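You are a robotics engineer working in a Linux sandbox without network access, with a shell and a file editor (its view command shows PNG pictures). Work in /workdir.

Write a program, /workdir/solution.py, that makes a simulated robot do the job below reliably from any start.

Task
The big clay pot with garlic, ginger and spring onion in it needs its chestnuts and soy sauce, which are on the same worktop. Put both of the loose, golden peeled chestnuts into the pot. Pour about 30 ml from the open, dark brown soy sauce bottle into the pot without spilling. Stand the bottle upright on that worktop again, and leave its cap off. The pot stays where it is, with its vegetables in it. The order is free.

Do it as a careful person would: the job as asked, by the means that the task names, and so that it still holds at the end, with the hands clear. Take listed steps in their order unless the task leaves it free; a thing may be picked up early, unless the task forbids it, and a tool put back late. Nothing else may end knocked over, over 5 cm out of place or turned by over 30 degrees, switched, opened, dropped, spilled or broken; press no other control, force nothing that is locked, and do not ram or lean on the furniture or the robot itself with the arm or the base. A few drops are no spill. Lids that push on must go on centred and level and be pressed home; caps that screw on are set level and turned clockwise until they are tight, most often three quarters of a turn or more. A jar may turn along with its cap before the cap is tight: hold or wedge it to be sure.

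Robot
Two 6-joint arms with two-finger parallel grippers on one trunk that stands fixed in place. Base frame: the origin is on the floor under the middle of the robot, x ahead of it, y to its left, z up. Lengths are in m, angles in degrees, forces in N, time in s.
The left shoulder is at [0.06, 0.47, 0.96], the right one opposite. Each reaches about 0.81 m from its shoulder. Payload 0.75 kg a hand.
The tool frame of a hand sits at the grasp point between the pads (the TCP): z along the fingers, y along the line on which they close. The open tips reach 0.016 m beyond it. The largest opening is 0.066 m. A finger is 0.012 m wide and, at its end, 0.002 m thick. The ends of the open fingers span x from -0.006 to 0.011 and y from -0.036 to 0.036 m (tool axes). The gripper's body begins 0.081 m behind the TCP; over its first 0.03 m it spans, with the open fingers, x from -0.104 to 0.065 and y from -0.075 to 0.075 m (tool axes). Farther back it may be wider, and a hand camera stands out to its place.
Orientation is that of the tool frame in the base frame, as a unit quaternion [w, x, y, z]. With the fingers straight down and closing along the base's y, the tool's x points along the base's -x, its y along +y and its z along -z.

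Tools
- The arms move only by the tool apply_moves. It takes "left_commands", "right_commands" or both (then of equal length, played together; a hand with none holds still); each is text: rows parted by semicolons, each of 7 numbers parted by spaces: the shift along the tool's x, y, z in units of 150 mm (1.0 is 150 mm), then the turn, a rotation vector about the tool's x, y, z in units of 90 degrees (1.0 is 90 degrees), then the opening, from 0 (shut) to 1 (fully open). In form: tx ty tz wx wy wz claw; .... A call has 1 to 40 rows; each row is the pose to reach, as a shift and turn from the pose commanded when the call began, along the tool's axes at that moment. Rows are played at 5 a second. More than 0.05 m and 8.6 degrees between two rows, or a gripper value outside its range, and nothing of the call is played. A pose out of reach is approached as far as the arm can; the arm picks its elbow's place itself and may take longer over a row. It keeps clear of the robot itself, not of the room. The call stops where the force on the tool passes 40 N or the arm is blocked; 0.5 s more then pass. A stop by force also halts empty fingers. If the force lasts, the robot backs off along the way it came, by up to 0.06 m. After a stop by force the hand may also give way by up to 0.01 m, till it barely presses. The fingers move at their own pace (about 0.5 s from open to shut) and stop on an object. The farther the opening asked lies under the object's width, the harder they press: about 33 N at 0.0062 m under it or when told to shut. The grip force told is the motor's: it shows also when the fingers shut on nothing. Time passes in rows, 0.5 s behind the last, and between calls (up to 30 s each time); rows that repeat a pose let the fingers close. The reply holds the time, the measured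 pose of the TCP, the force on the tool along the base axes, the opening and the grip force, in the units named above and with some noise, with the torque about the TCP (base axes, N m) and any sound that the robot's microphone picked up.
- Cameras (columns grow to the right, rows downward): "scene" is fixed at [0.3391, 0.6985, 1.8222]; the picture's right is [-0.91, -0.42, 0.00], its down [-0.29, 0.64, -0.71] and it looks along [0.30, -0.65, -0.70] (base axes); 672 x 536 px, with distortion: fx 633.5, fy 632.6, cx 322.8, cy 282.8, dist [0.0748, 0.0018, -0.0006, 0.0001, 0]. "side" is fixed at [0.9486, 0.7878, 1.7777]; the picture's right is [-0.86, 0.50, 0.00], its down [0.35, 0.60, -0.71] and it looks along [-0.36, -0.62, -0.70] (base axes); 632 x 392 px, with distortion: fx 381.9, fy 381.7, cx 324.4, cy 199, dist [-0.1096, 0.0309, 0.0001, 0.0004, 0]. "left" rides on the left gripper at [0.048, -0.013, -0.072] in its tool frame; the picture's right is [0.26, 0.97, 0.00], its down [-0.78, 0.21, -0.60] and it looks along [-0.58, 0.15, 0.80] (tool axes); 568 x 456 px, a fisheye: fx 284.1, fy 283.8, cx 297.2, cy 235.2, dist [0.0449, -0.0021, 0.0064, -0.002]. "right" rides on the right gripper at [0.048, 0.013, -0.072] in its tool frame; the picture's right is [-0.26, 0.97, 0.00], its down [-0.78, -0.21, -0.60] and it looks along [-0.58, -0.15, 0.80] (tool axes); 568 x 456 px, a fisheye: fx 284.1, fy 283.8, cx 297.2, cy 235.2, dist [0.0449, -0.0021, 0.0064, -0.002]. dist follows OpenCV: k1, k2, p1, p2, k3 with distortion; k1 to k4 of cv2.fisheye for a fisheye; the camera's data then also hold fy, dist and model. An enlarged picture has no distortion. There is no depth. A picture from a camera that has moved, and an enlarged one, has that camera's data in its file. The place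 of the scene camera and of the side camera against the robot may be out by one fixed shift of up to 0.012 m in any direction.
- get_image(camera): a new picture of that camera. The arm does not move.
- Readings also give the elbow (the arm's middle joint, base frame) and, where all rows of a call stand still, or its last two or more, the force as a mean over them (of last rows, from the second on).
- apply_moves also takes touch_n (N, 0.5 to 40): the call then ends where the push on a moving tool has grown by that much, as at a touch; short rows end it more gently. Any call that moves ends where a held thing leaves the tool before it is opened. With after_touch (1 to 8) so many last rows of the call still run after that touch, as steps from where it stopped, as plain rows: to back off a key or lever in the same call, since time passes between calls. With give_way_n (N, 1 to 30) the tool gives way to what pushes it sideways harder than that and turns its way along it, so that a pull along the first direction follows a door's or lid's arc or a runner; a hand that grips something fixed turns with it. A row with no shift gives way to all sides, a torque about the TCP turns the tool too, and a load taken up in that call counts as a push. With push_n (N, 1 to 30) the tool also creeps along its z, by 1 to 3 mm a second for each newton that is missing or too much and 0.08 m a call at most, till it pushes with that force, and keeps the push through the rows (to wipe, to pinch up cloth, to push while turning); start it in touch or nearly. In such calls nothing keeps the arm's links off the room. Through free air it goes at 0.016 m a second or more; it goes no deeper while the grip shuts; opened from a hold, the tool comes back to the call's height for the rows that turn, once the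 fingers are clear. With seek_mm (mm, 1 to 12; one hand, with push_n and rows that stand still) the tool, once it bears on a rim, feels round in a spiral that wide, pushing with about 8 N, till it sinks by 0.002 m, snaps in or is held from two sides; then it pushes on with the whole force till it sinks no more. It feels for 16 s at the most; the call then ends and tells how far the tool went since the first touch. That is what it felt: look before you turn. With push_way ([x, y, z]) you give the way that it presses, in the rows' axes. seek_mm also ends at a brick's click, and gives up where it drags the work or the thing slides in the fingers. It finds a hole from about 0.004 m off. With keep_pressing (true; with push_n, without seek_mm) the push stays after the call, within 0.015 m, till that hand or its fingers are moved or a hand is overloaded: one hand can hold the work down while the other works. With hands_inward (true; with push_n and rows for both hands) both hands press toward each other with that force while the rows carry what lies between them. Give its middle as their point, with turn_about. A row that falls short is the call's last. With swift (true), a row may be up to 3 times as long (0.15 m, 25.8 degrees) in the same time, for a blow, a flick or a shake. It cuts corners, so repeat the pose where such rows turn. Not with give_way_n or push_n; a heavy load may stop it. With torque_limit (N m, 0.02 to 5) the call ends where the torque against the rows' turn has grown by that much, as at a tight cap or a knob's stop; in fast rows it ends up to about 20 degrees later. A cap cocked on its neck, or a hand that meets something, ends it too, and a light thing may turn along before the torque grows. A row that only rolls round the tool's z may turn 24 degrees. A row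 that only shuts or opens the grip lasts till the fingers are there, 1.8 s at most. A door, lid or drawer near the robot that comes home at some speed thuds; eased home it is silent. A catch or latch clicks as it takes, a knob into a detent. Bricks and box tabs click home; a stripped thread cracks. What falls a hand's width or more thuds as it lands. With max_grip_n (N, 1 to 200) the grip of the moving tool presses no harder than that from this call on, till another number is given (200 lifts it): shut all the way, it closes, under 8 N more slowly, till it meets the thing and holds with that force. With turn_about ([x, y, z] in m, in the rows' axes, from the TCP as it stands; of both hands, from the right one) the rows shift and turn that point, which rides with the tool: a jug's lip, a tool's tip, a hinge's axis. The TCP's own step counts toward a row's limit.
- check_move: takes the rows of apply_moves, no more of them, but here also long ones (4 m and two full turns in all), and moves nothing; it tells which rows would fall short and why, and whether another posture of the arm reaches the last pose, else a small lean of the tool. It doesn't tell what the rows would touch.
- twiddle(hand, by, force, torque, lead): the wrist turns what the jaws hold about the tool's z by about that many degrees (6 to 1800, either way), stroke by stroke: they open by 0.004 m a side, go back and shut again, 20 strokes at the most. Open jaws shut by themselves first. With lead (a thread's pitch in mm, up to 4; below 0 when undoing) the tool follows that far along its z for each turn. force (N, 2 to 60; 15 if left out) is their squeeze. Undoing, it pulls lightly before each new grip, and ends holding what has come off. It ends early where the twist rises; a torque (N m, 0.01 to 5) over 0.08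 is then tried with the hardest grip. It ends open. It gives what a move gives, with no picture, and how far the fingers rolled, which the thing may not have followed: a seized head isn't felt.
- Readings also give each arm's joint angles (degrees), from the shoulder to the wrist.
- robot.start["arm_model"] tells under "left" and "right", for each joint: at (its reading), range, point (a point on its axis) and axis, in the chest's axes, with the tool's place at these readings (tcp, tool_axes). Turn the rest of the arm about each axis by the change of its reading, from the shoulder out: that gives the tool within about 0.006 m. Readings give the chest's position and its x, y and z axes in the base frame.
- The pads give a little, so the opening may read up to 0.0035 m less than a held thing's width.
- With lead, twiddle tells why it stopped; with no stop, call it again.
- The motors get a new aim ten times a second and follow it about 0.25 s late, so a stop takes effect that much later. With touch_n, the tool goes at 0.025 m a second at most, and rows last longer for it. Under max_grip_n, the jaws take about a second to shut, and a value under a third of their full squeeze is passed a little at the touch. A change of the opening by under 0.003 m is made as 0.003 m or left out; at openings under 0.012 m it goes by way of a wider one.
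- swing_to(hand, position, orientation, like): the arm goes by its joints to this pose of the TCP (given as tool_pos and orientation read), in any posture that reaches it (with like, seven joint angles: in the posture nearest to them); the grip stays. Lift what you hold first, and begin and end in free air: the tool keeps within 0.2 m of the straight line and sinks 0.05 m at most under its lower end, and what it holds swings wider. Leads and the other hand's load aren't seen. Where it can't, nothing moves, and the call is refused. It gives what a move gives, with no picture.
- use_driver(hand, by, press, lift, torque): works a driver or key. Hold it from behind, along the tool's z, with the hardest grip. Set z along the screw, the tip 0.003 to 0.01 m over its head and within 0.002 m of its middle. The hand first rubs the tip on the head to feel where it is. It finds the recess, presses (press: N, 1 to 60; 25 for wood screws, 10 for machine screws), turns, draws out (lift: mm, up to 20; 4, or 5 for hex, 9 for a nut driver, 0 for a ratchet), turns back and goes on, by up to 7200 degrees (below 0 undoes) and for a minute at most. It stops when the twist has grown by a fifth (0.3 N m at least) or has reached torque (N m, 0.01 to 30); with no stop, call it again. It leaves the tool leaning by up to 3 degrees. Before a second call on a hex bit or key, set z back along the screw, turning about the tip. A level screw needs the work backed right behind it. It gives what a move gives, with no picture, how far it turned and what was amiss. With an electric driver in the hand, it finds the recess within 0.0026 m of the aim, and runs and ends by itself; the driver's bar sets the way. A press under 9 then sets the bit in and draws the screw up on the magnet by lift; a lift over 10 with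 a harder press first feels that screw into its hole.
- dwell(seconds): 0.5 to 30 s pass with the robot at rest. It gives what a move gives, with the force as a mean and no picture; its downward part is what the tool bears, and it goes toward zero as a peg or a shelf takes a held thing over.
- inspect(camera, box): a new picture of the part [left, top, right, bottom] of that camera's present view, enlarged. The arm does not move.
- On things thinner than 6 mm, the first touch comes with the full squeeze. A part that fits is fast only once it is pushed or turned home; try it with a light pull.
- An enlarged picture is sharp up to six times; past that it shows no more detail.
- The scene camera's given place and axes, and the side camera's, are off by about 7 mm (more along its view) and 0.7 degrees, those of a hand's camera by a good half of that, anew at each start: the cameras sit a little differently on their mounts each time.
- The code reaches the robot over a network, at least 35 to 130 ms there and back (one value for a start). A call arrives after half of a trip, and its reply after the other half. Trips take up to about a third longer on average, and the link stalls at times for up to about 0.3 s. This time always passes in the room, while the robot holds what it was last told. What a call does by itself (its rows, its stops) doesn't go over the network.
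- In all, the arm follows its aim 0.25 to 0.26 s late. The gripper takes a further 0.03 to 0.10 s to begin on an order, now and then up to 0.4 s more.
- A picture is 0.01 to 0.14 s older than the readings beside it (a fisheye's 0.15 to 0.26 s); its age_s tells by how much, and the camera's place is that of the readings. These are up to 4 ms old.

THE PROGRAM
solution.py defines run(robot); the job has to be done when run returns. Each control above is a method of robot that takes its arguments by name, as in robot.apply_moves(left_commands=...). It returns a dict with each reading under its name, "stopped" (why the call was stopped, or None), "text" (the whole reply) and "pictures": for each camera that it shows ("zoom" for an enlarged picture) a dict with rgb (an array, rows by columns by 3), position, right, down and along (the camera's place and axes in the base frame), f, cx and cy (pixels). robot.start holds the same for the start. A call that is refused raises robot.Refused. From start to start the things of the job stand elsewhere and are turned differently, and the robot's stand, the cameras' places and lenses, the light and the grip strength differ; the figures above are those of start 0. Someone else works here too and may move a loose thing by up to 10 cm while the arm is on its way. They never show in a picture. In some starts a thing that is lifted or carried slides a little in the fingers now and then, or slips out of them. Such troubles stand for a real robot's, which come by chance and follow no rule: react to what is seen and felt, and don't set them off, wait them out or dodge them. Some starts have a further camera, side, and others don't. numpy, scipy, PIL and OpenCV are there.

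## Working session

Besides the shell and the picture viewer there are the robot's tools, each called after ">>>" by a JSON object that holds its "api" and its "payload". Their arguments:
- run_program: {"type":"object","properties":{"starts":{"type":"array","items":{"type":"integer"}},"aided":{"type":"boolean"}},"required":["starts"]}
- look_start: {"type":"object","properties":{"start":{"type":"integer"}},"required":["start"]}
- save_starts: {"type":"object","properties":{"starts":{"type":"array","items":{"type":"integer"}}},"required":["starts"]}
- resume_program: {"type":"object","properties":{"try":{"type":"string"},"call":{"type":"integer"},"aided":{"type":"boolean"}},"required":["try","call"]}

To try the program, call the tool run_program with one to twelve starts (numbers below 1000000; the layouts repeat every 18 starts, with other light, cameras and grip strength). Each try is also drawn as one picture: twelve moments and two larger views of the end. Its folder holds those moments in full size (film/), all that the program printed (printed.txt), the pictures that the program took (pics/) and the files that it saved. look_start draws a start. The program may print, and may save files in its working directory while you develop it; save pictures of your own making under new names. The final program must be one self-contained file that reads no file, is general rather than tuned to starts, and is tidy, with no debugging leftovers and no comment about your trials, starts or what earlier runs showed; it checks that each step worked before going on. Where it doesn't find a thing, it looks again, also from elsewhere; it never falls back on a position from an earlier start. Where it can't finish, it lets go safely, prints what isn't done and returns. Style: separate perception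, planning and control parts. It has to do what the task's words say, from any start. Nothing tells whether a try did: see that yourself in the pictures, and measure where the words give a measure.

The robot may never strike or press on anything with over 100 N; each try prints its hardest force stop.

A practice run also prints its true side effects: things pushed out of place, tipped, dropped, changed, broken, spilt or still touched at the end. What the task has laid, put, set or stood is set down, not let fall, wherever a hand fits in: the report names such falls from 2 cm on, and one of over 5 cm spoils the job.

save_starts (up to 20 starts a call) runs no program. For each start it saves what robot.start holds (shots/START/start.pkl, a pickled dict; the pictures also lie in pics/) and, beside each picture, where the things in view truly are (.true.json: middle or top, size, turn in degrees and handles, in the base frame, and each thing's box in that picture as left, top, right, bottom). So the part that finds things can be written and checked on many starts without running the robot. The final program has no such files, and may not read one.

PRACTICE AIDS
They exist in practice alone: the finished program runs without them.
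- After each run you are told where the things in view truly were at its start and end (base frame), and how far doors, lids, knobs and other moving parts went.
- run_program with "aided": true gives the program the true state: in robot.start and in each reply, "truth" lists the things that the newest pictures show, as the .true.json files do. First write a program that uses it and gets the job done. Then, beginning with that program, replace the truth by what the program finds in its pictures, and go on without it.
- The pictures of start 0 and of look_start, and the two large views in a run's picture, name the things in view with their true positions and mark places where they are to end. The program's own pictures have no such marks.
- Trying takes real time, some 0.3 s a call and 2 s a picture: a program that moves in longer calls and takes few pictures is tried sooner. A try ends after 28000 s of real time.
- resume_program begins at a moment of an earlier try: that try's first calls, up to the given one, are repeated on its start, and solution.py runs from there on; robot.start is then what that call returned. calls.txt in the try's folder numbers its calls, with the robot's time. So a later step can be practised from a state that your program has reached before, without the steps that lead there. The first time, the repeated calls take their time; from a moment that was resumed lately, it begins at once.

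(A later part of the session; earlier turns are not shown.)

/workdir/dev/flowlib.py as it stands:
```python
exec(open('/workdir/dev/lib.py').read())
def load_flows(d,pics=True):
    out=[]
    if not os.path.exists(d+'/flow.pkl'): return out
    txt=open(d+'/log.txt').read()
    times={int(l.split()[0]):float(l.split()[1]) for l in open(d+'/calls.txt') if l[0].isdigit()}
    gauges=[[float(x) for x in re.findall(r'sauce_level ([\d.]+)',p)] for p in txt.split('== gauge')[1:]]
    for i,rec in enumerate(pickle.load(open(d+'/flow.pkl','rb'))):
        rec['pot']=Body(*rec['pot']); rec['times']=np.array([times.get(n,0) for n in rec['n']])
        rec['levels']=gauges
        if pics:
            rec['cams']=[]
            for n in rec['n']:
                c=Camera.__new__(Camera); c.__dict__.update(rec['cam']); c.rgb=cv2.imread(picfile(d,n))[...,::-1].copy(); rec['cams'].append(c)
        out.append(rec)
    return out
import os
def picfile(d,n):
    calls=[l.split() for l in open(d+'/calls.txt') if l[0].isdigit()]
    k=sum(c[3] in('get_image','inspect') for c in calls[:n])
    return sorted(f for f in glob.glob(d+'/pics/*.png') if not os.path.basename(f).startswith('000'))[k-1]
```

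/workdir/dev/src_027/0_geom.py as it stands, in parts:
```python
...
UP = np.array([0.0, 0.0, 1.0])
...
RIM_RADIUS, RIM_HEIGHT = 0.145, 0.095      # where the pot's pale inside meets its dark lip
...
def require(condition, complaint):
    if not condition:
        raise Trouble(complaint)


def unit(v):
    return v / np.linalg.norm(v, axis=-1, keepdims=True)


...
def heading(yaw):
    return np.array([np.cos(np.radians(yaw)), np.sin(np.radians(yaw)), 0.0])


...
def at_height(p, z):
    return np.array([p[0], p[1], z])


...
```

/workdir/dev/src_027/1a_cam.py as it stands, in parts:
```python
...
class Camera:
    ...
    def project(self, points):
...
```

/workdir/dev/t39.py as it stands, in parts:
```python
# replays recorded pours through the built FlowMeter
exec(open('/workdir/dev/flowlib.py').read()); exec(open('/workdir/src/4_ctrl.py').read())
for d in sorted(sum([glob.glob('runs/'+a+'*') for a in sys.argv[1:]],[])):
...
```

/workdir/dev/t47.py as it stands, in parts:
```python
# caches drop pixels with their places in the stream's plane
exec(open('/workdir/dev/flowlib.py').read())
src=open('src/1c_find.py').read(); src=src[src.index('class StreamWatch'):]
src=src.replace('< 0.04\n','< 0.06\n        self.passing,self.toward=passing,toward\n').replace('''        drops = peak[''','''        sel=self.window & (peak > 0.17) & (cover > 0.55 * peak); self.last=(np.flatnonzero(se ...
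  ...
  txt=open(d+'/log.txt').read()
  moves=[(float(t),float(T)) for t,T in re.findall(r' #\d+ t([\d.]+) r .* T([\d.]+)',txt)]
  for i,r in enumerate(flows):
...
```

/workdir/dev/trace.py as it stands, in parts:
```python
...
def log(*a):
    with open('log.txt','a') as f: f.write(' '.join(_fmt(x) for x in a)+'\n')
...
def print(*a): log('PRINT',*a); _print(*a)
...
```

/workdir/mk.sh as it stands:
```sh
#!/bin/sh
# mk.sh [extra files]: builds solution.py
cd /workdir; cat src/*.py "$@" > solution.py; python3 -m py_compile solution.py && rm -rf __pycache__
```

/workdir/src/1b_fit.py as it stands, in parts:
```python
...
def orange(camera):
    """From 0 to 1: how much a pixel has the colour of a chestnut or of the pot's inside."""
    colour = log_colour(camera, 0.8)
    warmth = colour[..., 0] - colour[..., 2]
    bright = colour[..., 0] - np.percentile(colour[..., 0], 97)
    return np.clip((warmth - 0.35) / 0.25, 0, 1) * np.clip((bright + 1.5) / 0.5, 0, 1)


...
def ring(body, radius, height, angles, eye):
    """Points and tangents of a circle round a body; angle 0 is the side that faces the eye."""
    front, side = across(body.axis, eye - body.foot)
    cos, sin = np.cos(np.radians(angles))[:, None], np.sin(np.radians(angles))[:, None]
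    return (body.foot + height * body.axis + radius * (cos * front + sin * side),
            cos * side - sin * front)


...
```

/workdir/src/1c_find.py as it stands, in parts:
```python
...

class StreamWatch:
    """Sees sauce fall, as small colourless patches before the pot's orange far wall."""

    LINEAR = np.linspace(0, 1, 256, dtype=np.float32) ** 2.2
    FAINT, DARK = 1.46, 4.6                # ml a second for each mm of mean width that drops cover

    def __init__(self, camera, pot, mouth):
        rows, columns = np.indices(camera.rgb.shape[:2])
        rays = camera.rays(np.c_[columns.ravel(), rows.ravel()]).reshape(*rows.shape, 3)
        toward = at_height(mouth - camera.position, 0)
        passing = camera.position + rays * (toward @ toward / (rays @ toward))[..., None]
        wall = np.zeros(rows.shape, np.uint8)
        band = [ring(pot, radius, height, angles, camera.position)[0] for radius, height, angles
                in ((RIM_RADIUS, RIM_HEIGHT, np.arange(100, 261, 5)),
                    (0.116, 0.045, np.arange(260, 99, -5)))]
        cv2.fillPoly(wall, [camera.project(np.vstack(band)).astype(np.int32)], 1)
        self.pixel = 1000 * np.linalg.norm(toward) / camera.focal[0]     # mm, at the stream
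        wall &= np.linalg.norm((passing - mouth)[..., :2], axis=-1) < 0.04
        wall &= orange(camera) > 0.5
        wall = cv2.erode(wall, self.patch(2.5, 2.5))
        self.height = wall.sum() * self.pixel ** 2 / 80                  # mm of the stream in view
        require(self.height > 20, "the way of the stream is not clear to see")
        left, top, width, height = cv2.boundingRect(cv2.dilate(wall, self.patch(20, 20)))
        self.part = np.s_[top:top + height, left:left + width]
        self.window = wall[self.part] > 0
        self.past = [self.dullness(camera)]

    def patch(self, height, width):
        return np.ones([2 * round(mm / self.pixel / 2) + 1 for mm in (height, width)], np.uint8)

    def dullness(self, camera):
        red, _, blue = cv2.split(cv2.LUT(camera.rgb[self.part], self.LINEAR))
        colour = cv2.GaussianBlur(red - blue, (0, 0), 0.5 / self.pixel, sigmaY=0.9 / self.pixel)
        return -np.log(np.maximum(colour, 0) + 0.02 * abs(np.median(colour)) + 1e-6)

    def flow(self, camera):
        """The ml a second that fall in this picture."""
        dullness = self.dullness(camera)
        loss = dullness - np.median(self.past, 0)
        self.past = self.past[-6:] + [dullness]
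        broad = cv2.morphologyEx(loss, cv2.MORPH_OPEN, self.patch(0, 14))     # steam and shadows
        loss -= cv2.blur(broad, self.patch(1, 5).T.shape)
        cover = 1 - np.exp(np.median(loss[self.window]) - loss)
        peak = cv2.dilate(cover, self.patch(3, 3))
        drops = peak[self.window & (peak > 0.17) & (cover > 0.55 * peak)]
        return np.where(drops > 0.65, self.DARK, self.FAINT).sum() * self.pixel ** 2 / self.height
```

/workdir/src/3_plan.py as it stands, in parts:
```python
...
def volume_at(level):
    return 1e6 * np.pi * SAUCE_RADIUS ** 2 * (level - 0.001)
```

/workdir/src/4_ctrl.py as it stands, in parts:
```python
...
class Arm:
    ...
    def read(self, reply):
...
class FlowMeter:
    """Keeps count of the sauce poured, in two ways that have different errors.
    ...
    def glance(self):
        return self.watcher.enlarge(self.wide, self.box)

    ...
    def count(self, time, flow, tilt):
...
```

```bash
cd /workdir && cp -r src dev/src_029 && python3 - <<'E'
import re
p='src/1c_find.py'; s=open(p).read()
old=s[s.index('class StreamWatch'):s.index('    def patch(self')]
new='''class StreamWatch:
    """Sees sauce fall, as small colourless patches before the pot's orange far wall."""

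    LINEAR = np.linspace(0, 1, 256, dtype=np.float32) ** 2.2
    FAINT, DARK = 1.2, 5.3                 # ml a second for each mm of mean width that drops cover
    LANE, LANES = 4, 16                    # upright strips, so many mm wide, in which they may fall

    def __init__(self, camera, pot, stream):
        rows, columns = np.indices(camera.rgb.shape[:2])
        rays = camera.rays(np.c_[columns.ravel(), rows.ravel()]).reshape(*rows.shape, 3)
        toward = at_height(stream - camera.position, 0)
        aside = 1000 * (rays @ np.cross(UP, toward)) / (rays @ unit(toward))
        lanes = np.floor(aside / self.LANE + self.LANES / 2).astype(int)
        wall = np.zeros(rows.shape, np.uint8)
        band = [ring(pot, radius, height, angles, camera.position)[0] for radius, height, angles
                in ((RIM_RADIUS, RIM_HEIGHT, np.arange(100, 261, 5)),
                    (0.116, 0.045, np.arange(260, 99, -5)))]
        cv2.fillPoly(wall, [camera.project(np.vstack(band)).astype(np.int32)], 1)
        self.pixel = 1000 * np.linalg.norm(toward) / camera.focal[0]     # mm, at the stream
        wall = cv2.erode(wall & (orange(camera) > 0.5), self.patch(2.5, 2.5))
        wall &= (lanes >= 0) & (lanes < self.LANES)
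        heights = np.bincount(lanes[wall > 0], minlength=self.LANES) * self.pixel ** 2 / self.LANE
        require(heights.mean() > 20, "the way of the stream is not clear to see")
        self.weights = self.pixel ** 2 / np.maximum(heights, 25)[lanes[wall > 0]]
        left, top, width, height = cv2.boundingRect(cv2.dilate(wall, self.patch(20, 20)))
        self.part = np.s_[top:top + height, left:left + width]
        self.window = wall[self.part] > 0
        self.past = [self.dullness(camera)]

'''
s=s.replace(old,new)
s=s.replace('''        drops = peak[self.window & (peak > 0.17) & (cover > 0.55 * peak)]
        return np.where(drops > 0.65, self.DARK, self.FAINT).sum() * self.pixel ** 2 / self.height
''','''        drops = np.where(peak > 0.65, self.DARK, self.FAINT) * (peak > 0.17) * (cover > 0.55 * peak)
        return drops[self.window] @ self.weights
''')
open(p,'w').write(s)
E
cat dev/lib.py; cat > dev/t51.py <<'E'
# replays recorded pours through old and new FlowMeter
exec(open('/workdir/dev/flowlib.py').read()); exec(open('/workdir/src/4_ctrl.py').read())
New=StreamWatch
s=open('dev/src_029/1c_find.py').read(); exec(s[s.index('class StreamWatch'):]); Old=StreamWatch
out=[]
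for d in sorted(sum([glob.glob('runs/'+a+'*') for a in sys.argv[1:]],[])):
  txt=open(d+'/log.txt').read(); mt,mT=np.array([(float(t),float(T)) for t,T in re.findall(r' #\d+ t([\d.]+) r .* T([\d.]+)',txt)]).T
  r=load_flows(d)[0]; L=[np.median(l) for l in r['levels'] if l]
  row=[volume_at(L[0])-volume_at(L[1])]
  for cls,sh in ((Old,0),(New,0.011)):
    StreamWatch=cls
    class Wt:
      pot=r['pot']; it=iter(r['cams'])
      def look(s): pass
      def enlarge(s,*a): return next(s.it)
    m=FlowMeter(Wt(),r['spot']+sh*heading(100))
    for t in r['times'][1:]: m.count(t,m.stream.flow(m.glance()),mT[np.searchsorted(mt,t)-1])
    T=np.array(m.times); f=np.array(m.flows)[T>T[-1]-1].mean()
    row+=[m.seen,m.drained[m.brim],f]
  print(d,np.round(row,1),flush=True); out.append(row)
out=np.array(out); np.save('dev/t51.npy',out)
for k in (1,4):
  for a in (0,.2,.4,.6,.8,1):
    e=out[:,0]-(a*out[:,k]+(1-a)*out[:,k+1]+.3*out[:,k+2]); print(k,a,'mean %.2f sd %.2f'%(e.mean(),e.std()))
E
python3 dev/t51.py 025 026 029
```

```text
import sys,glob,pickle,time,json,re
exec(''.join(open(f).read() for f in sorted(glob.glob('/workdir/src/[0-3]*.py'))))
np.set_printoptions(suppress=True,linewidth=200,precision=4)
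def loadpic(f):
    p=json.load(open(f[:-4]+'.json')); p['rgb']=cv2.imread(f)[...,::-1].copy(); return Camera(p)
def draw(cam,pts,scale=1):
    im=cam.rgb.copy()
    for u in cam.project(pts): cv2.circle(im,(int(round(u[0])),int(round(u[1]))),1,(0,255,0),-1)
    return im[::-1,::-1]
runs/025_start1001 [28.7 29.  23.1  5.2 26.9 22.2  4.7]
runs/025_start1002 [38.1 33.3 35.2  3.  31.1 34.6  3.1]
runs/025_start1003 [40.3 33.  39.   0.7 30.7 34.6  0.6]
runs/025_start1004 [31.2 34.2 30.7  4.7 32.1 30.4  4.4]
runs/026_start1005 [29.9 32.1 28.4  0.5 28.9 26.9  0.4]
runs/026_start1006 [29.1 30.9 29.4  2.2 28.7 28.3  2.3]
runs/026_start1007 [28.5 30.1 26.9  2.4 27.6 26.3  2.1]
runs/026_start1008 [29.7 30.3 28.6  1.2 29.5 28.4  1. ]
runs/026_start1009 [24.7 29.2 28.9  2.2 27.4 28.9  2.3]
runs/026_start1010 [26.8 25.  30.4  5.8 22.5 30.4  5.5]
runs/026_start1011 [30.8 29.2 30.  12.7 27.4 29.1 12.3]
runs/026_start1022 [27.2 27.9 26.4  5.4 28.4 26.4  5.2]
runs/029_start2024 [35.4 26.4 31.1  0.7 27.  30.5  0.6]
runs/029_start2035 [24.7 28.5 31.   0.2 25.6 30.7  0.1]
runs/029_start2037 [35.2 28.9 29.5  2.2 29.7 29.8  2.3]
runs/029_start2042 [31.4 29.1 31.5  1.2 30.  31.7  0.7]
runs/029_start2055 [32.5 30.4 26.6  0.  30.  26.1  0. ]
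runs/029_start2073 [31.8 25.1 30.3  4.2 25.6 27.7  4.7]
1 0 mean 0.13 sd 3.38
1 0.2 mean 0.18 sd 3.25
1 0.4 mean 0.23 sd 3.27
1 0.6 mean 0.28 sd 3.43
1 0.8 mean 0.33 sd 3.72
1 1 mean 0.38 sd 4.11
4 0 mean 0.94 sd 3.69
4 0.2 mean 1.10 sd 3.43
4 0.4 mean 1.25 sd 3.29
4 0.6 mean 1.41 sd 3.26
4 0.8 mean 1.57 sd 3.35
4 1 mean 1.72 sd 3.56
```

```bash
cd /workdir && cp dev/src_029/*.py src/ && ./mk.sh && wc -l solution.py && grep -n "open(\|truth\|pickle\|log(" solution.py; awk 'length>100' solution.py | wc -l; md5sum solution.py; cp solution.py dev/solution_030.py
```

```text
1554 solution.py
172:    return cv2.GaussianBlur(np.log(camera.rgb.astype(np.float32) + 8), (0, 0), blur)
464:    glare = colour[..., 0] > np.log(253)   # where red is cut off, the colours read paler
560:        return -np.log(np.maximum(colour, 0) + 0.02 * abs(np.median(colour)) + 1e-6)
0
c6c2d7772d62881cc5af45f1f0ae61ef  solution.py
```

>>> {"api": "run_program", "payload": {"starts": [3000,3001,3002,3003,3004,3005,3006,3007,3008,3009,3010,3011], "aided": false}}

```text
start 3000: the program ran to its end; ended at 216 s after 302 calls; force stops 0; side effects: none; picture: runs/030_start3000/film.png
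truly, at the start (base frame, m): peeled chestnut middle [0.571, 0.247, 0.921], turned 80.0 degrees; clay pot middle [0.62, 0.02, 0.965], turned 180.0 degrees; peeled chestnut middle [0.653, 0.323, 0.921], turned 151.0 degrees; soy sauce bottle middle [0.592, -0.208, 1.004], turned -93.0 degrees; sink unit worktop top [0.808, 0.033, 0.91], turned -90.0 degrees; rear left burner knob middle [0.413, -0.521, 0.866], turned to 0.0 degrees (shut 0.0, open 270.0); front left burner knob middle [0.413, -0.404, 0.866], turned to 0.0 degrees (shut 0.0, open 270.0); oven dial middle [0.413, -0.658, 0.866], turned to 0.0 degrees (shut 0.0, open 270.0); medium burner cap middle [0.598, -0.428, 0.918], turned -180.0 degrees; garlic clove middle [0.576, 0.076, 0.926], turned 111.0 degrees; ginger slice middle [0.57, 0.051, 0.924], turned 180.0 degrees; spring onion piece middle [0.557, 0.017, 0.926], turned -113.0 degrees; ginger slice middle [0.607, 0.109, 0.935], turned 169.0 degrees; spring onion piece middle [0.568, 0.028, 0.927], turned -107.0 degrees; spring onion piece middle [0.607, 0.09, 0.931], turned 5.0 degrees; spring onion piece middle [0.585, 0.037, 0.928], turned 61.0 degrees
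truly, at the end (base frame, m): peeled chestnut middle [0.651, 0.021, 0.94], turned 128.0 degrees; clay pot middle [0.62, 0.02, 0.965], turned -180.0 degrees; peeled chestnut middle [0.618, -0.007, 0.932], turned 93.0 degrees; soy sauce bottle middle [0.595, -0.207, 1.004], turned -86.0 degrees; sink unit worktop top [0.808, 0.033, 0.91], turned -90.0 degrees; rear left burner knob middle [0.413, -0.521, 0.866], turned to 0.0 degrees (shut 0.0, open 270.0); front left burner knob middle [0.413, -0.404, 0.866], turned to 0.0 degrees (shut 0.0, open 270.0); oven dial middle [0.413, -0.658, 0.866], turned to 0.0 degrees (shut 0.0, open 270.0); medium burner cap middle [0.598, -0.428, 0.918], turned -180.0 degrees; spring onion piece middle [0.54, 0.006, 0.926], turned 109.0 degrees; garlic clove middle [0.576, 0.076, 0.926], turned 141.0 degrees; ginger slice middle [0.575, 0.049, 0.928], turned -175.0 degrees; spring onion piece middle [0.555, 0.006, 0.929], turned -84.0 degrees; ginger slice middle [0.6, 0.095, 0.928], turned 168.0 degrees; spring onion piece middle [0.601, 0.067, 0.932], turned 87.0 degrees; spring onion piece middle [0.565, -0.009, 0.925], turned 108.0 degrees
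truly, parts that move: rear left burner knob turns from 0 (shut) to 270 (open) degrees: 0 at the start, 0 to 0 on the way, 0 at the end; front left burner knob turns from 0 (shut) to 270 (open) degrees: 0 at the start, 0 to 0 on the way, 0 at the end; oven dial turns from 0 (shut) to 270 (open) degrees: 0 at the start, 0 to 0 on the way, 0 at the end; kettle switch turns from 0 (shut) to 14 (open) degrees: 0 at the start, 0 to 0 on the way, 0 at the end
about 35 ml of sauce poured
Done.

start 3001: the program ran to its end; ended at 254 s after 387 calls; force stops 0; side effects: spring onion was pushed out of place; ginger slice was dropped, not set down; picture: runs/030_start3001/film.png
truly, at the start (base frame, m): peeled chestnut middle [0.57, 0.232, 0.921], turned 59.0 degrees; clay pot middle [0.626, -0.09, 0.965], turned -5.0 degrees; peeled chestnut middle [0.638, 0.151, 0.921], turned 14.0 degrees; soy sauce bottle middle [0.633, -0.329, 1.004], turned 83.0 degrees; sink unit worktop top [0.808, -0.067, 0.91], turned -90.0 degrees; garlic clove middle [0.539, -0.103, 0.934], turned -74.0 degrees; garlic clove middle [0.565, -0.139, 0.931], turned 165.0 degrees; garlic clove middle [0.545, -0.061, 0.936], turned -149.0 degrees; garlic clove middle [0.563, -0.112, 0.929], turned 1.0 degrees; spring onion piece middle [0.557, -0.088, 0.93], turned 154.0 degrees; ginger slice middle [0.561, -0.081, 0.924], turned -6.0 degrees; ginger slice middle [0.56, -0.03, 0.933], turned -21.0 degrees; garlic clove middle [0.578, -0.064, 0.93], turned -76.0 degrees; spring onion piece middle [0.591, -0.095, 0.927], turned -116.0 degrees; spring onion piece middle [0.601, -0.097, 0.931], turned -112.0 degrees; spring onion piece middle [0.616, -0.131, 0.924], turned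 -134.0 degrees
truly, at the end (base frame, m): peeled chestnut middle [0.663, -0.091, 0.932], turned -149.0 degrees; clay pot middle [0.626, -0.09, 0.965], turned -5.0 degrees; peeled chestnut middle [0.642, -0.053, 0.932], turned -125.0 degrees; soy sauce bottle middle [0.634, -0.328, 1.004], turned 84.0 degrees; sink unit worktop top [0.808, -0.067, 0.91], turned -90.0 degrees; spring onion piece middle [0.587, 0.481, 0.917], turned -111.0 degrees; garlic clove middle [0.562, -0.134, 0.931], turned -147.0 degrees; garlic clove middle [0.562, -0.1, 0.931], turned -113.0 degrees; garlic clove middle [0.553, -0.067, 0.932], turned -176.0 degrees; ginger slice middle [0.556, -0.034, 0.933], turned -19.0 degrees; spring onion piece middle [0.603, -0.174, 0.932], turned -33.0 degrees; spring onion piece middle [0.592, -0.09, 0.928], turned -125.0 degrees; garlic clove middle [0.604, -0.148, 0.929], turned 32.0 degrees; spring onion piece middle [0.601, -0.092, 0.931], turned -123.0 degrees; garlic clove middle [0.584, -0.03, 0.936], turned 55.0 degrees; spring onion piece middle [0.596, -0.07, 0.925], turned -129.0 degrees
truly, parts that move: kettle switch turns from 0 (shut) to 14 (open) degrees: 0 at the start, 0 to 0 on the way, 0 at the end; front left burner knob turns from 0 (shut) to 270 (open) degrees: 0 at the start, 0 to 0 on the way, 0 at the end
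about 35 ml of sauce poured
Done.

start 3002: the program ran to its end; ended at 263 s after 408 calls; force stops 0; side effects: none; picture: runs/030_start3002/film.png
truly, at the start (base frame, m): peeled chestnut middle [0.541, 0.25, 0.921], turned 5.0 degrees; clay pot middle [0.62, -0.03, 0.965], turned 180.0 degrees; peeled chestnut middle [0.616, 0.249, 0.921], turned 55.0 degrees; soy sauce bottle middle [0.562, -0.298, 1.004], turned -81.0 degrees; sink unit worktop top [0.808, -0.017, 0.91], turned -90.0 degrees; front left burner knob middle [0.413, -0.454, 0.866], turned to 0.0 degrees (shut 0.0, open 270.0); rear left burner knob middle [0.413, -0.571, 0.866], turned to 0.0 degrees (shut 0.0, open 270.0); medium burner cap middle [0.598, -0.478, 0.918], turned -180.0 degrees; oven dial middle [0.413, -0.708, 0.866], turned to 0.0 degrees (shut 0.0, open 270.0)
truly, at the end (base frame, m): peeled chestnut middle [0.562, -0.079, 0.934], turned 154.0 degrees; clay pot middle [0.62, -0.03, 0.965], turned -180.0 degrees; peeled chestnut middle [0.638, -0.019, 0.933], turned -54.0 degrees; soy sauce bottle middle [0.564, -0.298, 1.004], turned -80.0 degrees; sink unit worktop top [0.808, -0.017, 0.91], turned -90.0 degrees; front left burner knob middle [0.413, -0.454, 0.866], turned to 0.0 degrees (shut 0.0, open 270.0); rear left burner knob middle [0.413, -0.571, 0.866], turned to 0.0 degrees (shut 0.0, open 270.0); medium burner cap middle [0.598, -0.478, 0.918], turned -180.0 degrees; oven dial middle [0.413, -0.708, 0.866], turned to 0.0 degrees (shut 0.0, open 270.0)
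truly, parts that move: front left burner knob turns from 0 (shut) to 270 (open) degrees: 0 at the start, 0 to 0 on the way, 0 at the end; rear left burner knob turns from 0 (shut) to 270 (open) degrees: 0 at the start, 0 to 0 on the way, 0 at the end; oven dial turns from 0 (shut) to 270 (open) degrees: 0 at the start, 0 to 0 on the way, 0 at the end
chestnut: the right arm stopped in row 8 (right hand): the held thing left the tool; the commanded pose is now the measured one
about 31 ml of sauce poured
Not done: 1 chestnut(s) still to be laid in the pot

start 3003: the program ran to its end; ended at 251 s after 468 calls; force stops 0; side effects: none; picture: runs/030_start3003/film.png
truly, at the start (base frame, m): peeled chestnut middle [0.615, 0.276, 0.921], turned 9.0 degrees; clay pot middle [0.62, -0.03, 0.965], turned 180.0 degrees; peeled chestnut middle [0.515, 0.207, 0.921], turned -125.0 degrees; soy sauce bottle middle [0.527, -0.268, 1.004], turned 137.0 degrees; sink unit worktop top [0.808, -0.017, 0.91], turned -90.0 degrees; front left burner knob middle [0.413, -0.454, 0.866], turned to 0.0 degrees (shut 0.0, open 270.0); rear left burner knob middle [0.413, -0.571, 0.866], turned to 0.0 degrees (shut 0.0, open 270.0); medium burner cap middle [0.598, -0.478, 0.918], turned -180.0 degrees; oven dial middle [0.413, -0.708, 0.866], turned to 0.0 degrees (shut 0.0, open 270.0)
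truly, at the end (base frame, m): peeled chestnut middle [0.611, 0.009, 0.938], turned -57.0 degrees; clay pot middle [0.62, -0.03, 0.965], turned -180.0 degrees; peeled chestnut middle [0.606, -0.064, 0.932], turned -89.0 degrees; soy sauce bottle middle [0.529, -0.267, 1.004], turned 135.0 degrees; sink unit worktop top [0.808, -0.017, 0.91], turned -90.0 degrees; front left burner knob middle [0.413, -0.454, 0.866], turned to 0.0 degrees (shut 0.0, open 270.0); rear left burner knob middle [0.413, -0.571, 0.866], turned to 0.0 degrees (shut 0.0, open 270.0); medium burner cap middle [0.598, -0.478, 0.918], turned -180.0 degrees; oven dial middle [0.413, -0.708, 0.866], turned to 0.0 degrees (shut 0.0, open 270.0)
truly, parts that move: front left burner knob turns from 0 (shut) to 270 (open) degrees: 0 at the start, 0 to 0 on the way, 0 at the end; rear left burner knob turns from 0 (shut) to 270 (open) degrees: 0 at the start, 0 to 0 on the way, 0 at the end; oven dial turns from 0 (shut) to 270 (open) degrees: 0 at the start, 0 to 0 on the way, 0 at the end
about 33 ml of sauce poured
Done.

start 3004: the program ran to its end; ended at 218 s after 279 calls; force stops 2, the hardest at 40 N; side effects: none; picture: runs/030_start3004/film.png
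truly, at the start (base frame, m): peeled chestnut middle [0.588, 0.288, 0.921], turned 178.0 degrees; clay pot middle [0.62, 0.02, 0.965], turned 180.0 degrees; peeled chestnut middle [0.595, 0.238, 0.921], turned -93.0 degrees; soy sauce bottle middle [0.578, -0.208, 1.004], turned 33.0 degrees; sink unit worktop top [0.808, 0.033, 0.91], turned -90.0 degrees; rear left burner knob middle [0.413, -0.521, 0.866], turned to 0.0 degrees (shut 0.0, open 270.0); front left burner knob middle [0.413, -0.404, 0.866], turned to 0.0 degrees (shut 0.0, open 270.0); oven dial middle [0.413, -0.658, 0.866], turned to 0.0 degrees (shut 0.0, open 270.0); medium burner cap middle [0.598, -0.428, 0.918], turned -180.0 degrees; garlic clove middle [0.576, 0.076, 0.926], turned 111.0 degrees; ginger slice middle [0.57, 0.051, 0.924], turned 180.0 degrees; ginger slice middle [0.607, 0.109, 0.935], turned 169.0 degrees; spring onion piece middle [0.557, 0.017, 0.926], turned -113.0 degrees; spring onion piece middle [0.568, 0.028, 0.927], turned -107.0 degrees; spring onion piece middle [0.607, 0.09, 0.931], turned 5.0 degrees; spring onion piece middle [0.585, 0.037, 0.928], turned 61.0 degrees
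truly, at the end (base frame, m): peeled chestnut middle [0.659, 0.029, 0.939], turned -147.0 degrees; clay pot middle [0.62, 0.02, 0.965], turned 180.0 degrees; peeled chestnut middle [0.617, -0.016, 0.932], turned -80.0 degrees; soy sauce bottle middle [0.581, -0.206, 1.004], turned 36.0 degrees; sink unit worktop top [0.808, 0.033, 0.91], turned -90.0 degrees; rear left burner knob middle [0.413, -0.521, 0.866], turned to 0.0 degrees (shut 0.0, open 270.0); front left burner knob middle [0.413, -0.404, 0.866], turned to 0.0 degrees (shut 0.0, open 270.0); oven dial middle [0.413, -0.658, 0.866], turned to 0.0 degrees (shut 0.0, open 270.0); medium burner cap middle [0.598, -0.428, 0.918], turned -180.0 degrees; ginger slice middle [0.571, 0.06, 0.927], turned 70.0 degrees; spring onion piece middle [0.588, 0.077, 0.933], turned -73.0 degrees; ginger slice middle [0.603, 0.097, 0.928], turned 154.0 degrees; spring onion piece middle [0.574, 0.029, 0.928], turned -158.0 degrees; spring onion piece middle [0.601, 0.083, 0.93], turned 61.0 degrees; garlic clove middle [0.58, 0.041, 0.925], turned 20.0 degrees; spring onion piece middle [0.565, 0.014, 0.924], turned -131.0 degrees
truly, parts that move: rear left burner knob turns from 0 (shut) to 270 (open) degrees: 0 at the start, 0 to 0 on the way, 0 at the end; front left burner knob turns from 0 (shut) to 270 (open) degrees: 0 at the start, 0 to 0 on the way, 0 at the end; oven dial turns from 0 (shut) to 270 (open) degrees: 0 at the start, 0 to 0 on the way, 0 at the end
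about 35 ml of sauce poured
Done.

start 3005: the program ran to its end; ended at 253 s after 308 calls; force stops 3, the hardest at 40 N; side effects: none; picture: runs/030_start3005/film.png
truly, at the start (base frame, m): peeled chestnut middle [0.533, 0.314, 0.921], turned -85.0 degrees; clay pot middle [0.62, 0.02, 0.965], turned 180.0 degrees; peeled chestnut middle [0.635, 0.311, 0.921], turned -108.0 degrees; soy sauce bottle middle [0.537, -0.216, 1.004], turned 28.0 degrees; sink unit worktop top [0.808, 0.033, 0.91], turned -90.0 degrees; rear left burner knob middle [0.413, -0.521, 0.866], turned to 0.0 degrees (shut 0.0, open 270.0); front left burner knob middle [0.413, -0.404, 0.866], turned to 0.0 degrees (shut 0.0, open 270.0); oven dial middle [0.413, -0.658, 0.866], turned to 0.0 degrees (shut 0.0, open 270.0); medium burner cap middle [0.598, -0.428, 0.918], turned -180.0 degrees; spring onion piece middle [0.557, 0.017, 0.926], turned -113.0 degrees; ginger slice middle [0.57, 0.051, 0.924], turned 180.0 degrees; garlic clove middle [0.576, 0.076, 0.926], turned 111.0 degrees; spring onion piece middle [0.568, 0.028, 0.927], turned -107.0 degrees; ginger slice middle [0.607, 0.109, 0.935], turned 169.0 degrees
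truly, at the end (base frame, m): peeled chestnut middle [0.659, 0.027, 0.939], turned -111.0 degrees; clay pot middle [0.62, 0.02, 0.965], turned -180.0 degrees; peeled chestnut middle [0.62, -0.014, 0.932], turned -126.0 degrees; soy sauce bottle middle [0.533, -0.214, 1.004], turned 38.0 degrees; sink unit worktop top [0.808, 0.033, 0.91], turned -90.0 degrees; rear left burner knob middle [0.413, -0.521, 0.866], turned to 0.0 degrees (shut 0.0, open 270.0); front left burner knob middle [0.413, -0.404, 0.866], turned to 0.0 degrees (shut 0.0, open 270.0); oven dial middle [0.413, -0.658, 0.866], turned to 0.0 degrees (shut 0.0, open 270.0); medium burner cap middle [0.598, -0.428, 0.918], turned -180.0 degrees; spring onion piece middle [0.538, 0.022, 0.926], turned -86.0 degrees; ginger slice middle [0.558, 0.054, 0.927], turned 83.0 degrees; garlic clove middle [0.57, 0.083, 0.927], turned -116.0 degrees; spring onion piece middle [0.593, 0.087, 0.93], turned 42.0 degrees; spring onion piece middle [0.563, 0.003, 0.925], turned -124.0 degrees
truly, parts that move: rear left burner knob turns from 0 (shut) to 270 (open) degrees: 0 at the start, 0 to 0 on the way, 0 at the end; front left burner knob turns from 0 (shut) to 270 (open) degrees: 0 at the start, 0 to 0 on the way, 0 at the end; oven dial turns from 0 (shut) to 270 (open) degrees: 0 at the start, 0 to 0 on the way, 0 at the end; rear right burner knob turns from 0 (shut) to 270 (open) degrees: 0 at the start, 0 to 0 on the way, 0 at the end
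sauce: the bottle is not where the hand is going
about 30 ml of sauce poured
Done.

start 3006: the program ran to its end; ended at 382 s after 637 calls; force stops 0; side effects: none; picture: runs/030_start3006/film.png
truly, at the start (base frame, m): peeled chestnut middle [0.57, 0.232, 0.921], turned 56.0 degrees; clay pot middle [0.62, -0.08, 0.965], turned 180.0 degrees; peeled chestnut middle [0.637, 0.15, 0.921], turned 43.0 degrees; soy sauce bottle middle [0.661, -0.32, 1.004], turned -67.0 degrees; sink unit worktop top [0.808, -0.067, 0.91], turned -90.0 degrees; spring onion piece middle [0.557, -0.083, 0.926], turned -113.0 degrees; spring onion piece middle [0.568, -0.072, 0.927], turned -107.0 degrees; ginger slice middle [0.57, -0.049, 0.924], turned 180.0 degrees; spring onion piece middle [0.585, -0.063, 0.928], turned 61.0 degrees; garlic clove middle [0.576, -0.025, 0.926], turned 111.0 degrees
truly, at the end (base frame, m): peeled chestnut middle [0.65, -0.089, 0.941], turned -144.0 degrees; clay pot middle [0.62, -0.08, 0.965], turned 180.0 degrees; peeled chestnut middle [0.645, -0.034, 0.933], turned -164.0 degrees; soy sauce bottle middle [0.669, -0.317, 1.004], turned -65.0 degrees; sink unit worktop top [0.808, -0.067, 0.91], turned -90.0 degrees; spring onion piece middle [0.541, -0.084, 0.929], turned -122.0 degrees; spring onion piece middle [0.562, -0.07, 0.924], turned -102.0 degrees; garlic clove middle [0.558, -0.046, 0.925], turned -103.0 degrees; spring onion piece middle [0.579, -0.122, 0.926], turned -12.0 degrees; spring onion piece middle [0.594, -0.117, 0.925], turned -10.0 degrees; ginger slice middle [0.587, -0.036, 0.929], turned 77.0 degrees; spring onion piece middle [0.594, -0.048, 0.924], turned 60.0 degrees
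truly, parts that move: front left burner knob turns from 0 (shut) to 270 (open) degrees: 0 at the start, 0 to 0 on the way, 0 at the end; kettle switch turns from 0 (shut) to 14 (open) degrees: 0 at the start, 0 to 0 on the way, 0 at the end; kettle lid turns from 0 (shut) to 82 (open) degrees: -0 at the start, -0 to -0 on the way, -0 at the end
chestnut: the fingers missed it
about 29 ml of sauce poured
Done.

start 3007: the program ran to its end; ended at 270 s after 423 calls; force stops 0; side effects: none; picture: runs/030_start3007/film.png
truly, at the start (base frame, m): peeled chestnut middle [0.634, 0.285, 0.921], turned 86.0 degrees; clay pot middle [0.629, 0.032, 0.965], turned 170.0 degrees; peeled chestnut middle [0.571, 0.323, 0.921], turned -150.0 degrees; soy sauce bottle middle [0.533, -0.24, 1.004], turned 81.0 degrees; sink unit worktop top [0.808, 0.033, 0.91], turned -90.0 degrees; rear left burner knob middle [0.413, -0.521, 0.866], turned to 0.0 degrees (shut 0.0, open 270.0); front left burner knob middle [0.413, -0.404, 0.866], turned to 0.0 degrees (shut 0.0, open 270.0); oven dial middle [0.413, -0.658, 0.866], turned to 0.0 degrees (shut 0.0, open 270.0); medium burner cap middle [0.598, -0.428, 0.918], turned -180.0 degrees
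truly, at the end (base frame, m): peeled chestnut middle [0.619, -0.002, 0.932], turned 106.0 degrees; clay pot middle [0.629, 0.032, 0.965], turned 170.0 degrees; peeled chestnut middle [0.618, 0.078, 0.933], turned -127.0 degrees; soy sauce bottle middle [0.534, -0.249, 1.004], turned 79.0 degrees; sink unit worktop top [0.808, 0.033, 0.91], turned -90.0 degrees; rear left burner knob middle [0.413, -0.521, 0.866], turned to 0.0 degrees (shut 0.0, open 270.0); front left burner knob middle [0.413, -0.404, 0.866], turned to 0.0 degrees (shut 0.0, open 270.0); oven dial middle [0.413, -0.658, 0.866], turned to 0.0 degrees (shut 0.0, open 270.0); medium burner cap middle [0.598, -0.428, 0.918], turned -180.0 degrees; rear right burner knob middle [0.413, -0.795, 0.866], turned to 0.0 degrees (shut 0.0, open 270.0)
truly, parts that move: rear left burner knob turns from 0 (shut) to 270 (open) degrees: 0 at the start, 0 to 0 on the way, 0 at the end; front left burner knob turns from 0 (shut) to 270 (open) degrees: 0 at the start, 0 to 0 on the way, 0 at the end; oven dial turns from 0 (shut) to 270 (open) degrees: 0 at the start, 0 to 0 on the way, 0 at the end; rear right burner knob turns from 0 (shut) to 270 (open) degrees: 0 at the start, 0 to 0 on the way, 0 at the end
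sauce: the right arm stopped in row 5 (right hand): the held thing left the tool; the commanded pose is now the measured one
about 31 ml of sauce poured
Done.

start 3008: the program ran to its end; ended at 262 s after 314 calls; force stops 0; side effects: none; picture: runs/030_start3008/film.png
truly, at the start (base frame, m): peeled chestnut middle [0.613, 0.232, 0.921], turned 166.0 degrees; clay pot middle [0.636, -0.081, 0.965], turned -6.0 degrees; peeled chestnut middle [0.611, 0.18, 0.921], turned 98.0 degrees; soy sauce bottle middle [0.617, -0.33, 1.004], turned -175.0 degrees; sink unit worktop top [0.808, -0.067, 0.91], turned -90.0 degrees; front left burner knob middle [0.413, -0.504, 0.866], turned to 0.0 degrees (shut 0.0, open 270.0); rear left burner knob middle [0.413, -0.621, 0.866], turned to 0.0 degrees (shut 0.0, open 270.0); medium burner cap middle [0.598, -0.528, 0.918], turned -180.0 degrees; oven dial middle [0.413, -0.758, 0.866], turned to 0.0 degrees (shut 0.0, open 270.0)
truly, at the end (base frame, m): peeled chestnut middle [0.677, -0.089, 0.932], turned 102.0 degrees; clay pot middle [0.636, -0.081, 0.965], turned -6.0 degrees; peeled chestnut middle [0.638, -0.05, 0.933], turned -122.0 degrees; soy sauce bottle middle [0.62, -0.329, 1.004], turned -176.0 degrees; sink unit worktop top [0.808, -0.067, 0.91], turned -90.0 degrees; front left burner knob middle [0.413, -0.504, 0.866], turned to 0.0 degrees (shut 0.0, open 270.0); rear left burner knob middle [0.413, -0.621, 0.866], turned to 0.0 degrees (shut 0.0, open 270.0); medium burner cap middle [0.598, -0.528, 0.918], turned -180.0 degrees; oven dial middle [0.413, -0.758, 0.866], turned to 0.0 degrees (shut 0.0, open 270.0)
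truly, parts that move: front left burner knob turns from 0 (shut) to 270 (open) degrees: 0 at the start, 0 to 0 on the way, 0 at the end; rear left burner knob turns from 0 (shut) to 270 (open) degrees: 0 at the start, 0 to 0 on the way, 0 at the end; oven dial turns from 0 (shut) to 270 (open) degrees: 0 at the start, 0 to 0 on the way, 0 at the end; kettle switch turns from 0 (shut) to 14 (open) degrees: 0 at the start, 0 to 0 on the way, 0 at the end
about 29 ml of sauce poured
Done.

start 3009: the program ran to its end; ended at 219 s after 254 calls; force stops 0; side effects: none; picture: runs/030_start3009/film.png
truly, at the start (base frame, m): peeled chestnut middle [0.65, 0.319, 0.921], turned -70.0 degrees; clay pot middle [0.632, 0.061, 0.965], turned 174.0 degrees; peeled chestnut middle [0.514, 0.337, 0.921], turned -139.0 degrees; soy sauce bottle middle [0.669, -0.192, 1.004], turned -157.0 degrees; sink unit worktop top [0.808, 0.033, 0.91], turned -90.0 degrees; rear left burner knob middle [0.413, -0.521, 0.866], turned to 0.0 degrees (shut 0.0, open 270.0); front left burner knob middle [0.413, -0.404, 0.866], turned to 0.0 degrees (shut 0.0, open 270.0); oven dial middle [0.413, -0.658, 0.866], turned to 0.0 degrees (shut 0.0, open 270.0); medium burner cap middle [0.598, -0.428, 0.918], turned -180.0 degrees
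truly, at the end (base frame, m): peeled chestnut middle [0.622, 0.016, 0.934], turned -21.0 degrees; clay pot middle [0.632, 0.061, 0.965], turned 174.0 degrees; peeled chestnut middle [0.596, 0.115, 0.932], turned 88.0 degrees; soy sauce bottle middle [0.672, -0.191, 1.004], turned -157.0 degrees; sink unit worktop top [0.808, 0.033, 0.91], turned -90.0 degrees; rear left burner knob middle [0.413, -0.521, 0.866], turned to 0.0 degrees (shut 0.0, open 270.0); front left burner knob middle [0.413, -0.404, 0.866], turned to 0.0 degrees (shut 0.0, open 270.0); oven dial middle [0.413, -0.658, 0.866], turned to 0.0 degrees (shut 0.0, open 270.0); medium burner cap middle [0.598, -0.428, 0.918], turned -180.0 degrees
truly, parts that move: rear left burner knob turns from 0 (shut) to 270 (open) degrees: 0 at the start, 0 to 0 on the way, 0 at the end; front left burner knob turns from 0 (shut) to 270 (open) degrees: 0 at the start, 0 to 0 on the way, 0 at the end; oven dial turns from 0 (shut) to 270 (open) degrees: 0 at the start, 0 to 0 on the way, 0 at the end; kettle switch turns from 0 (shut) to 14 (open) degrees: 0 at the start, 0 to 0 on the way, 0 at the end; kettle lid turns from 0 (shut) to 82 (open) degrees: -0 at the start, -0 to -0 on the way, -0 at the end
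about 27 ml of sauce poured
Done.

start 3010: the program ran to its end; ended at 216 s after 275 calls; force stops 0; side effects: none; picture: runs/030_start3010/film.png
truly, at the start (base frame, m): peeled chestnut middle [0.575, 0.329, 0.921], turned 51.0 degrees; clay pot middle [0.62, 0.02, 0.965], turned 180.0 degrees; peeled chestnut middle [0.658, 0.301, 0.921], turned -107.0 degrees; soy sauce bottle middle [0.559, -0.244, 1.004], turned -115.0 degrees; sink unit worktop top [0.808, 0.033, 0.91], turned -90.0 degrees; rear left burner knob middle [0.413, -0.521, 0.866], turned to 0.0 degrees (shut 0.0, open 270.0); front left burner knob middle [0.413, -0.404, 0.866], turned to 0.0 degrees (shut 0.0, open 270.0); oven dial middle [0.413, -0.658, 0.866], turned to 0.0 degrees (shut 0.0, open 270.0); medium burner cap middle [0.598, -0.428, 0.918], turned -180.0 degrees
truly, at the end (base frame, m): peeled chestnut middle [0.631, 0.031, 0.932], turned 33.0 degrees; clay pot middle [0.62, 0.02, 0.965], turned -180.0 degrees; peeled chestnut middle [0.619, -0.016, 0.932], turned -130.0 degrees; soy sauce bottle middle [0.561, -0.242, 1.004], turned -115.0 degrees; sink unit worktop top [0.808, 0.033, 0.91], turned -90.0 degrees; rear left burner knob middle [0.413, -0.521, 0.866], turned to 0.0 degrees (shut 0.0, open 270.0); front left burner knob middle [0.413, -0.404, 0.866], turned to 0.0 degrees (shut 0.0, open 270.0); oven dial middle [0.413, -0.658, 0.866], turned to 0.0 degrees (shut 0.0, open 270.0); medium burner cap middle [0.598, -0.428, 0.918], turned -180.0 degrees; rear right burner knob middle [0.413, -0.795, 0.866], turned to 0.0 degrees (shut 0.0, open 270.0)
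truly, parts that move: rear left burner knob turns from 0 (shut) to 270 (open) degrees: 0 at the start, 0 to 0 on the way, 0 at the end; front left burner knob turns from 0 (shut) to 270 (open) degrees: 0 at the start, 0 to 0 on the way, 0 at the end; oven dial turns from 0 (shut) to 270 (open) degrees: 0 at the start, 0 to 0 on the way, 0 at the end; kettle switch turns from 0 (shut) to 14 (open) degrees: 0 at the start, 0 to 0 on the way, 0 at the end; rear right burner knob turns from 0 (shut) to 270 (open) degrees: 0 at the start, 0 to 0 on the way, 0 at the end
about 33 ml of sauce poured
Done.

start 3011: the program ran to its end; ended at 206 s after 345 calls; force stops 0; side effects: spring onion on the floor; spring onion was pushed out of place; picture: runs/030_start3011/film.png
truly, at the start (base frame, m): peeled chestnut middle [0.535, 0.253, 0.921], turned 109.0 degrees; clay pot middle [0.62, 0.02, 0.965], turned 180.0 degrees; peeled chestnut middle [0.553, 0.325, 0.921], turned 29.0 degrees; soy sauce bottle middle [0.683, -0.241, 1.004], turned -110.0 degrees; sink unit worktop top [0.808, 0.033, 0.91], turned -90.0 degrees; rear left burner knob middle [0.413, -0.521, 0.866], turned to 0.0 degrees (shut 0.0, open 270.0); front left burner knob middle [0.413, -0.404, 0.866], turned to 0.0 degrees (shut 0.0, open 270.0); oven dial middle [0.413, -0.658, 0.866], turned to 0.0 degrees (shut 0.0, open 270.0); medium burner cap middle [0.598, -0.428, 0.918], turned -180.0 degrees
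truly, at the end (base frame, m): peeled chestnut middle [0.617, -0.015, 0.932], turned 68.0 degrees; clay pot middle [0.62, 0.02, 0.965], turned -180.0 degrees; peeled chestnut middle [0.656, 0.024, 0.934], turned -9.0 degrees; soy sauce bottle middle [0.685, -0.24, 1.004], turned -110.0 degrees; sink unit worktop top [0.808, 0.033, 0.91], turned -90.0 degrees; rear left burner knob middle [0.413, -0.521, 0.866], turned to 0.0 degrees (shut 0.0, open 270.0); front left burner knob middle [0.413, -0.404, 0.866], turned to 0.0 degrees (shut 0.0, open 270.0); oven dial middle [0.413, -0.658, 0.866], turned to 0.0 degrees (shut 0.0, open 270.0); medium burner cap middle [0.598, -0.428, 0.918], turned -180.0 degrees
truly, parts that move: rear left burner knob turns from 0 (shut) to 270 (open) degrees: 0 at the start, 0 to 0 on the way, 0 at the end; front left burner knob turns from 0 (shut) to 270 (open) degrees: 0 at the start, 0 to 0 on the way, 0 at the end; oven dial turns from 0 (shut) to 270 (open) degrees: 0 at the start, 0 to 0 on the way, 0 at the end; kettle switch turns from 0 (shut) to 14 (open) degrees: 0 at the start, 0 to 0 on the way, 0 at the end; kettle lid turns from 0 (shut) to 82 (open) degrees: -0 at the start, -0 to -0 on the way, -0 at the end
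about 30 ml of sauce poured
Done.
```

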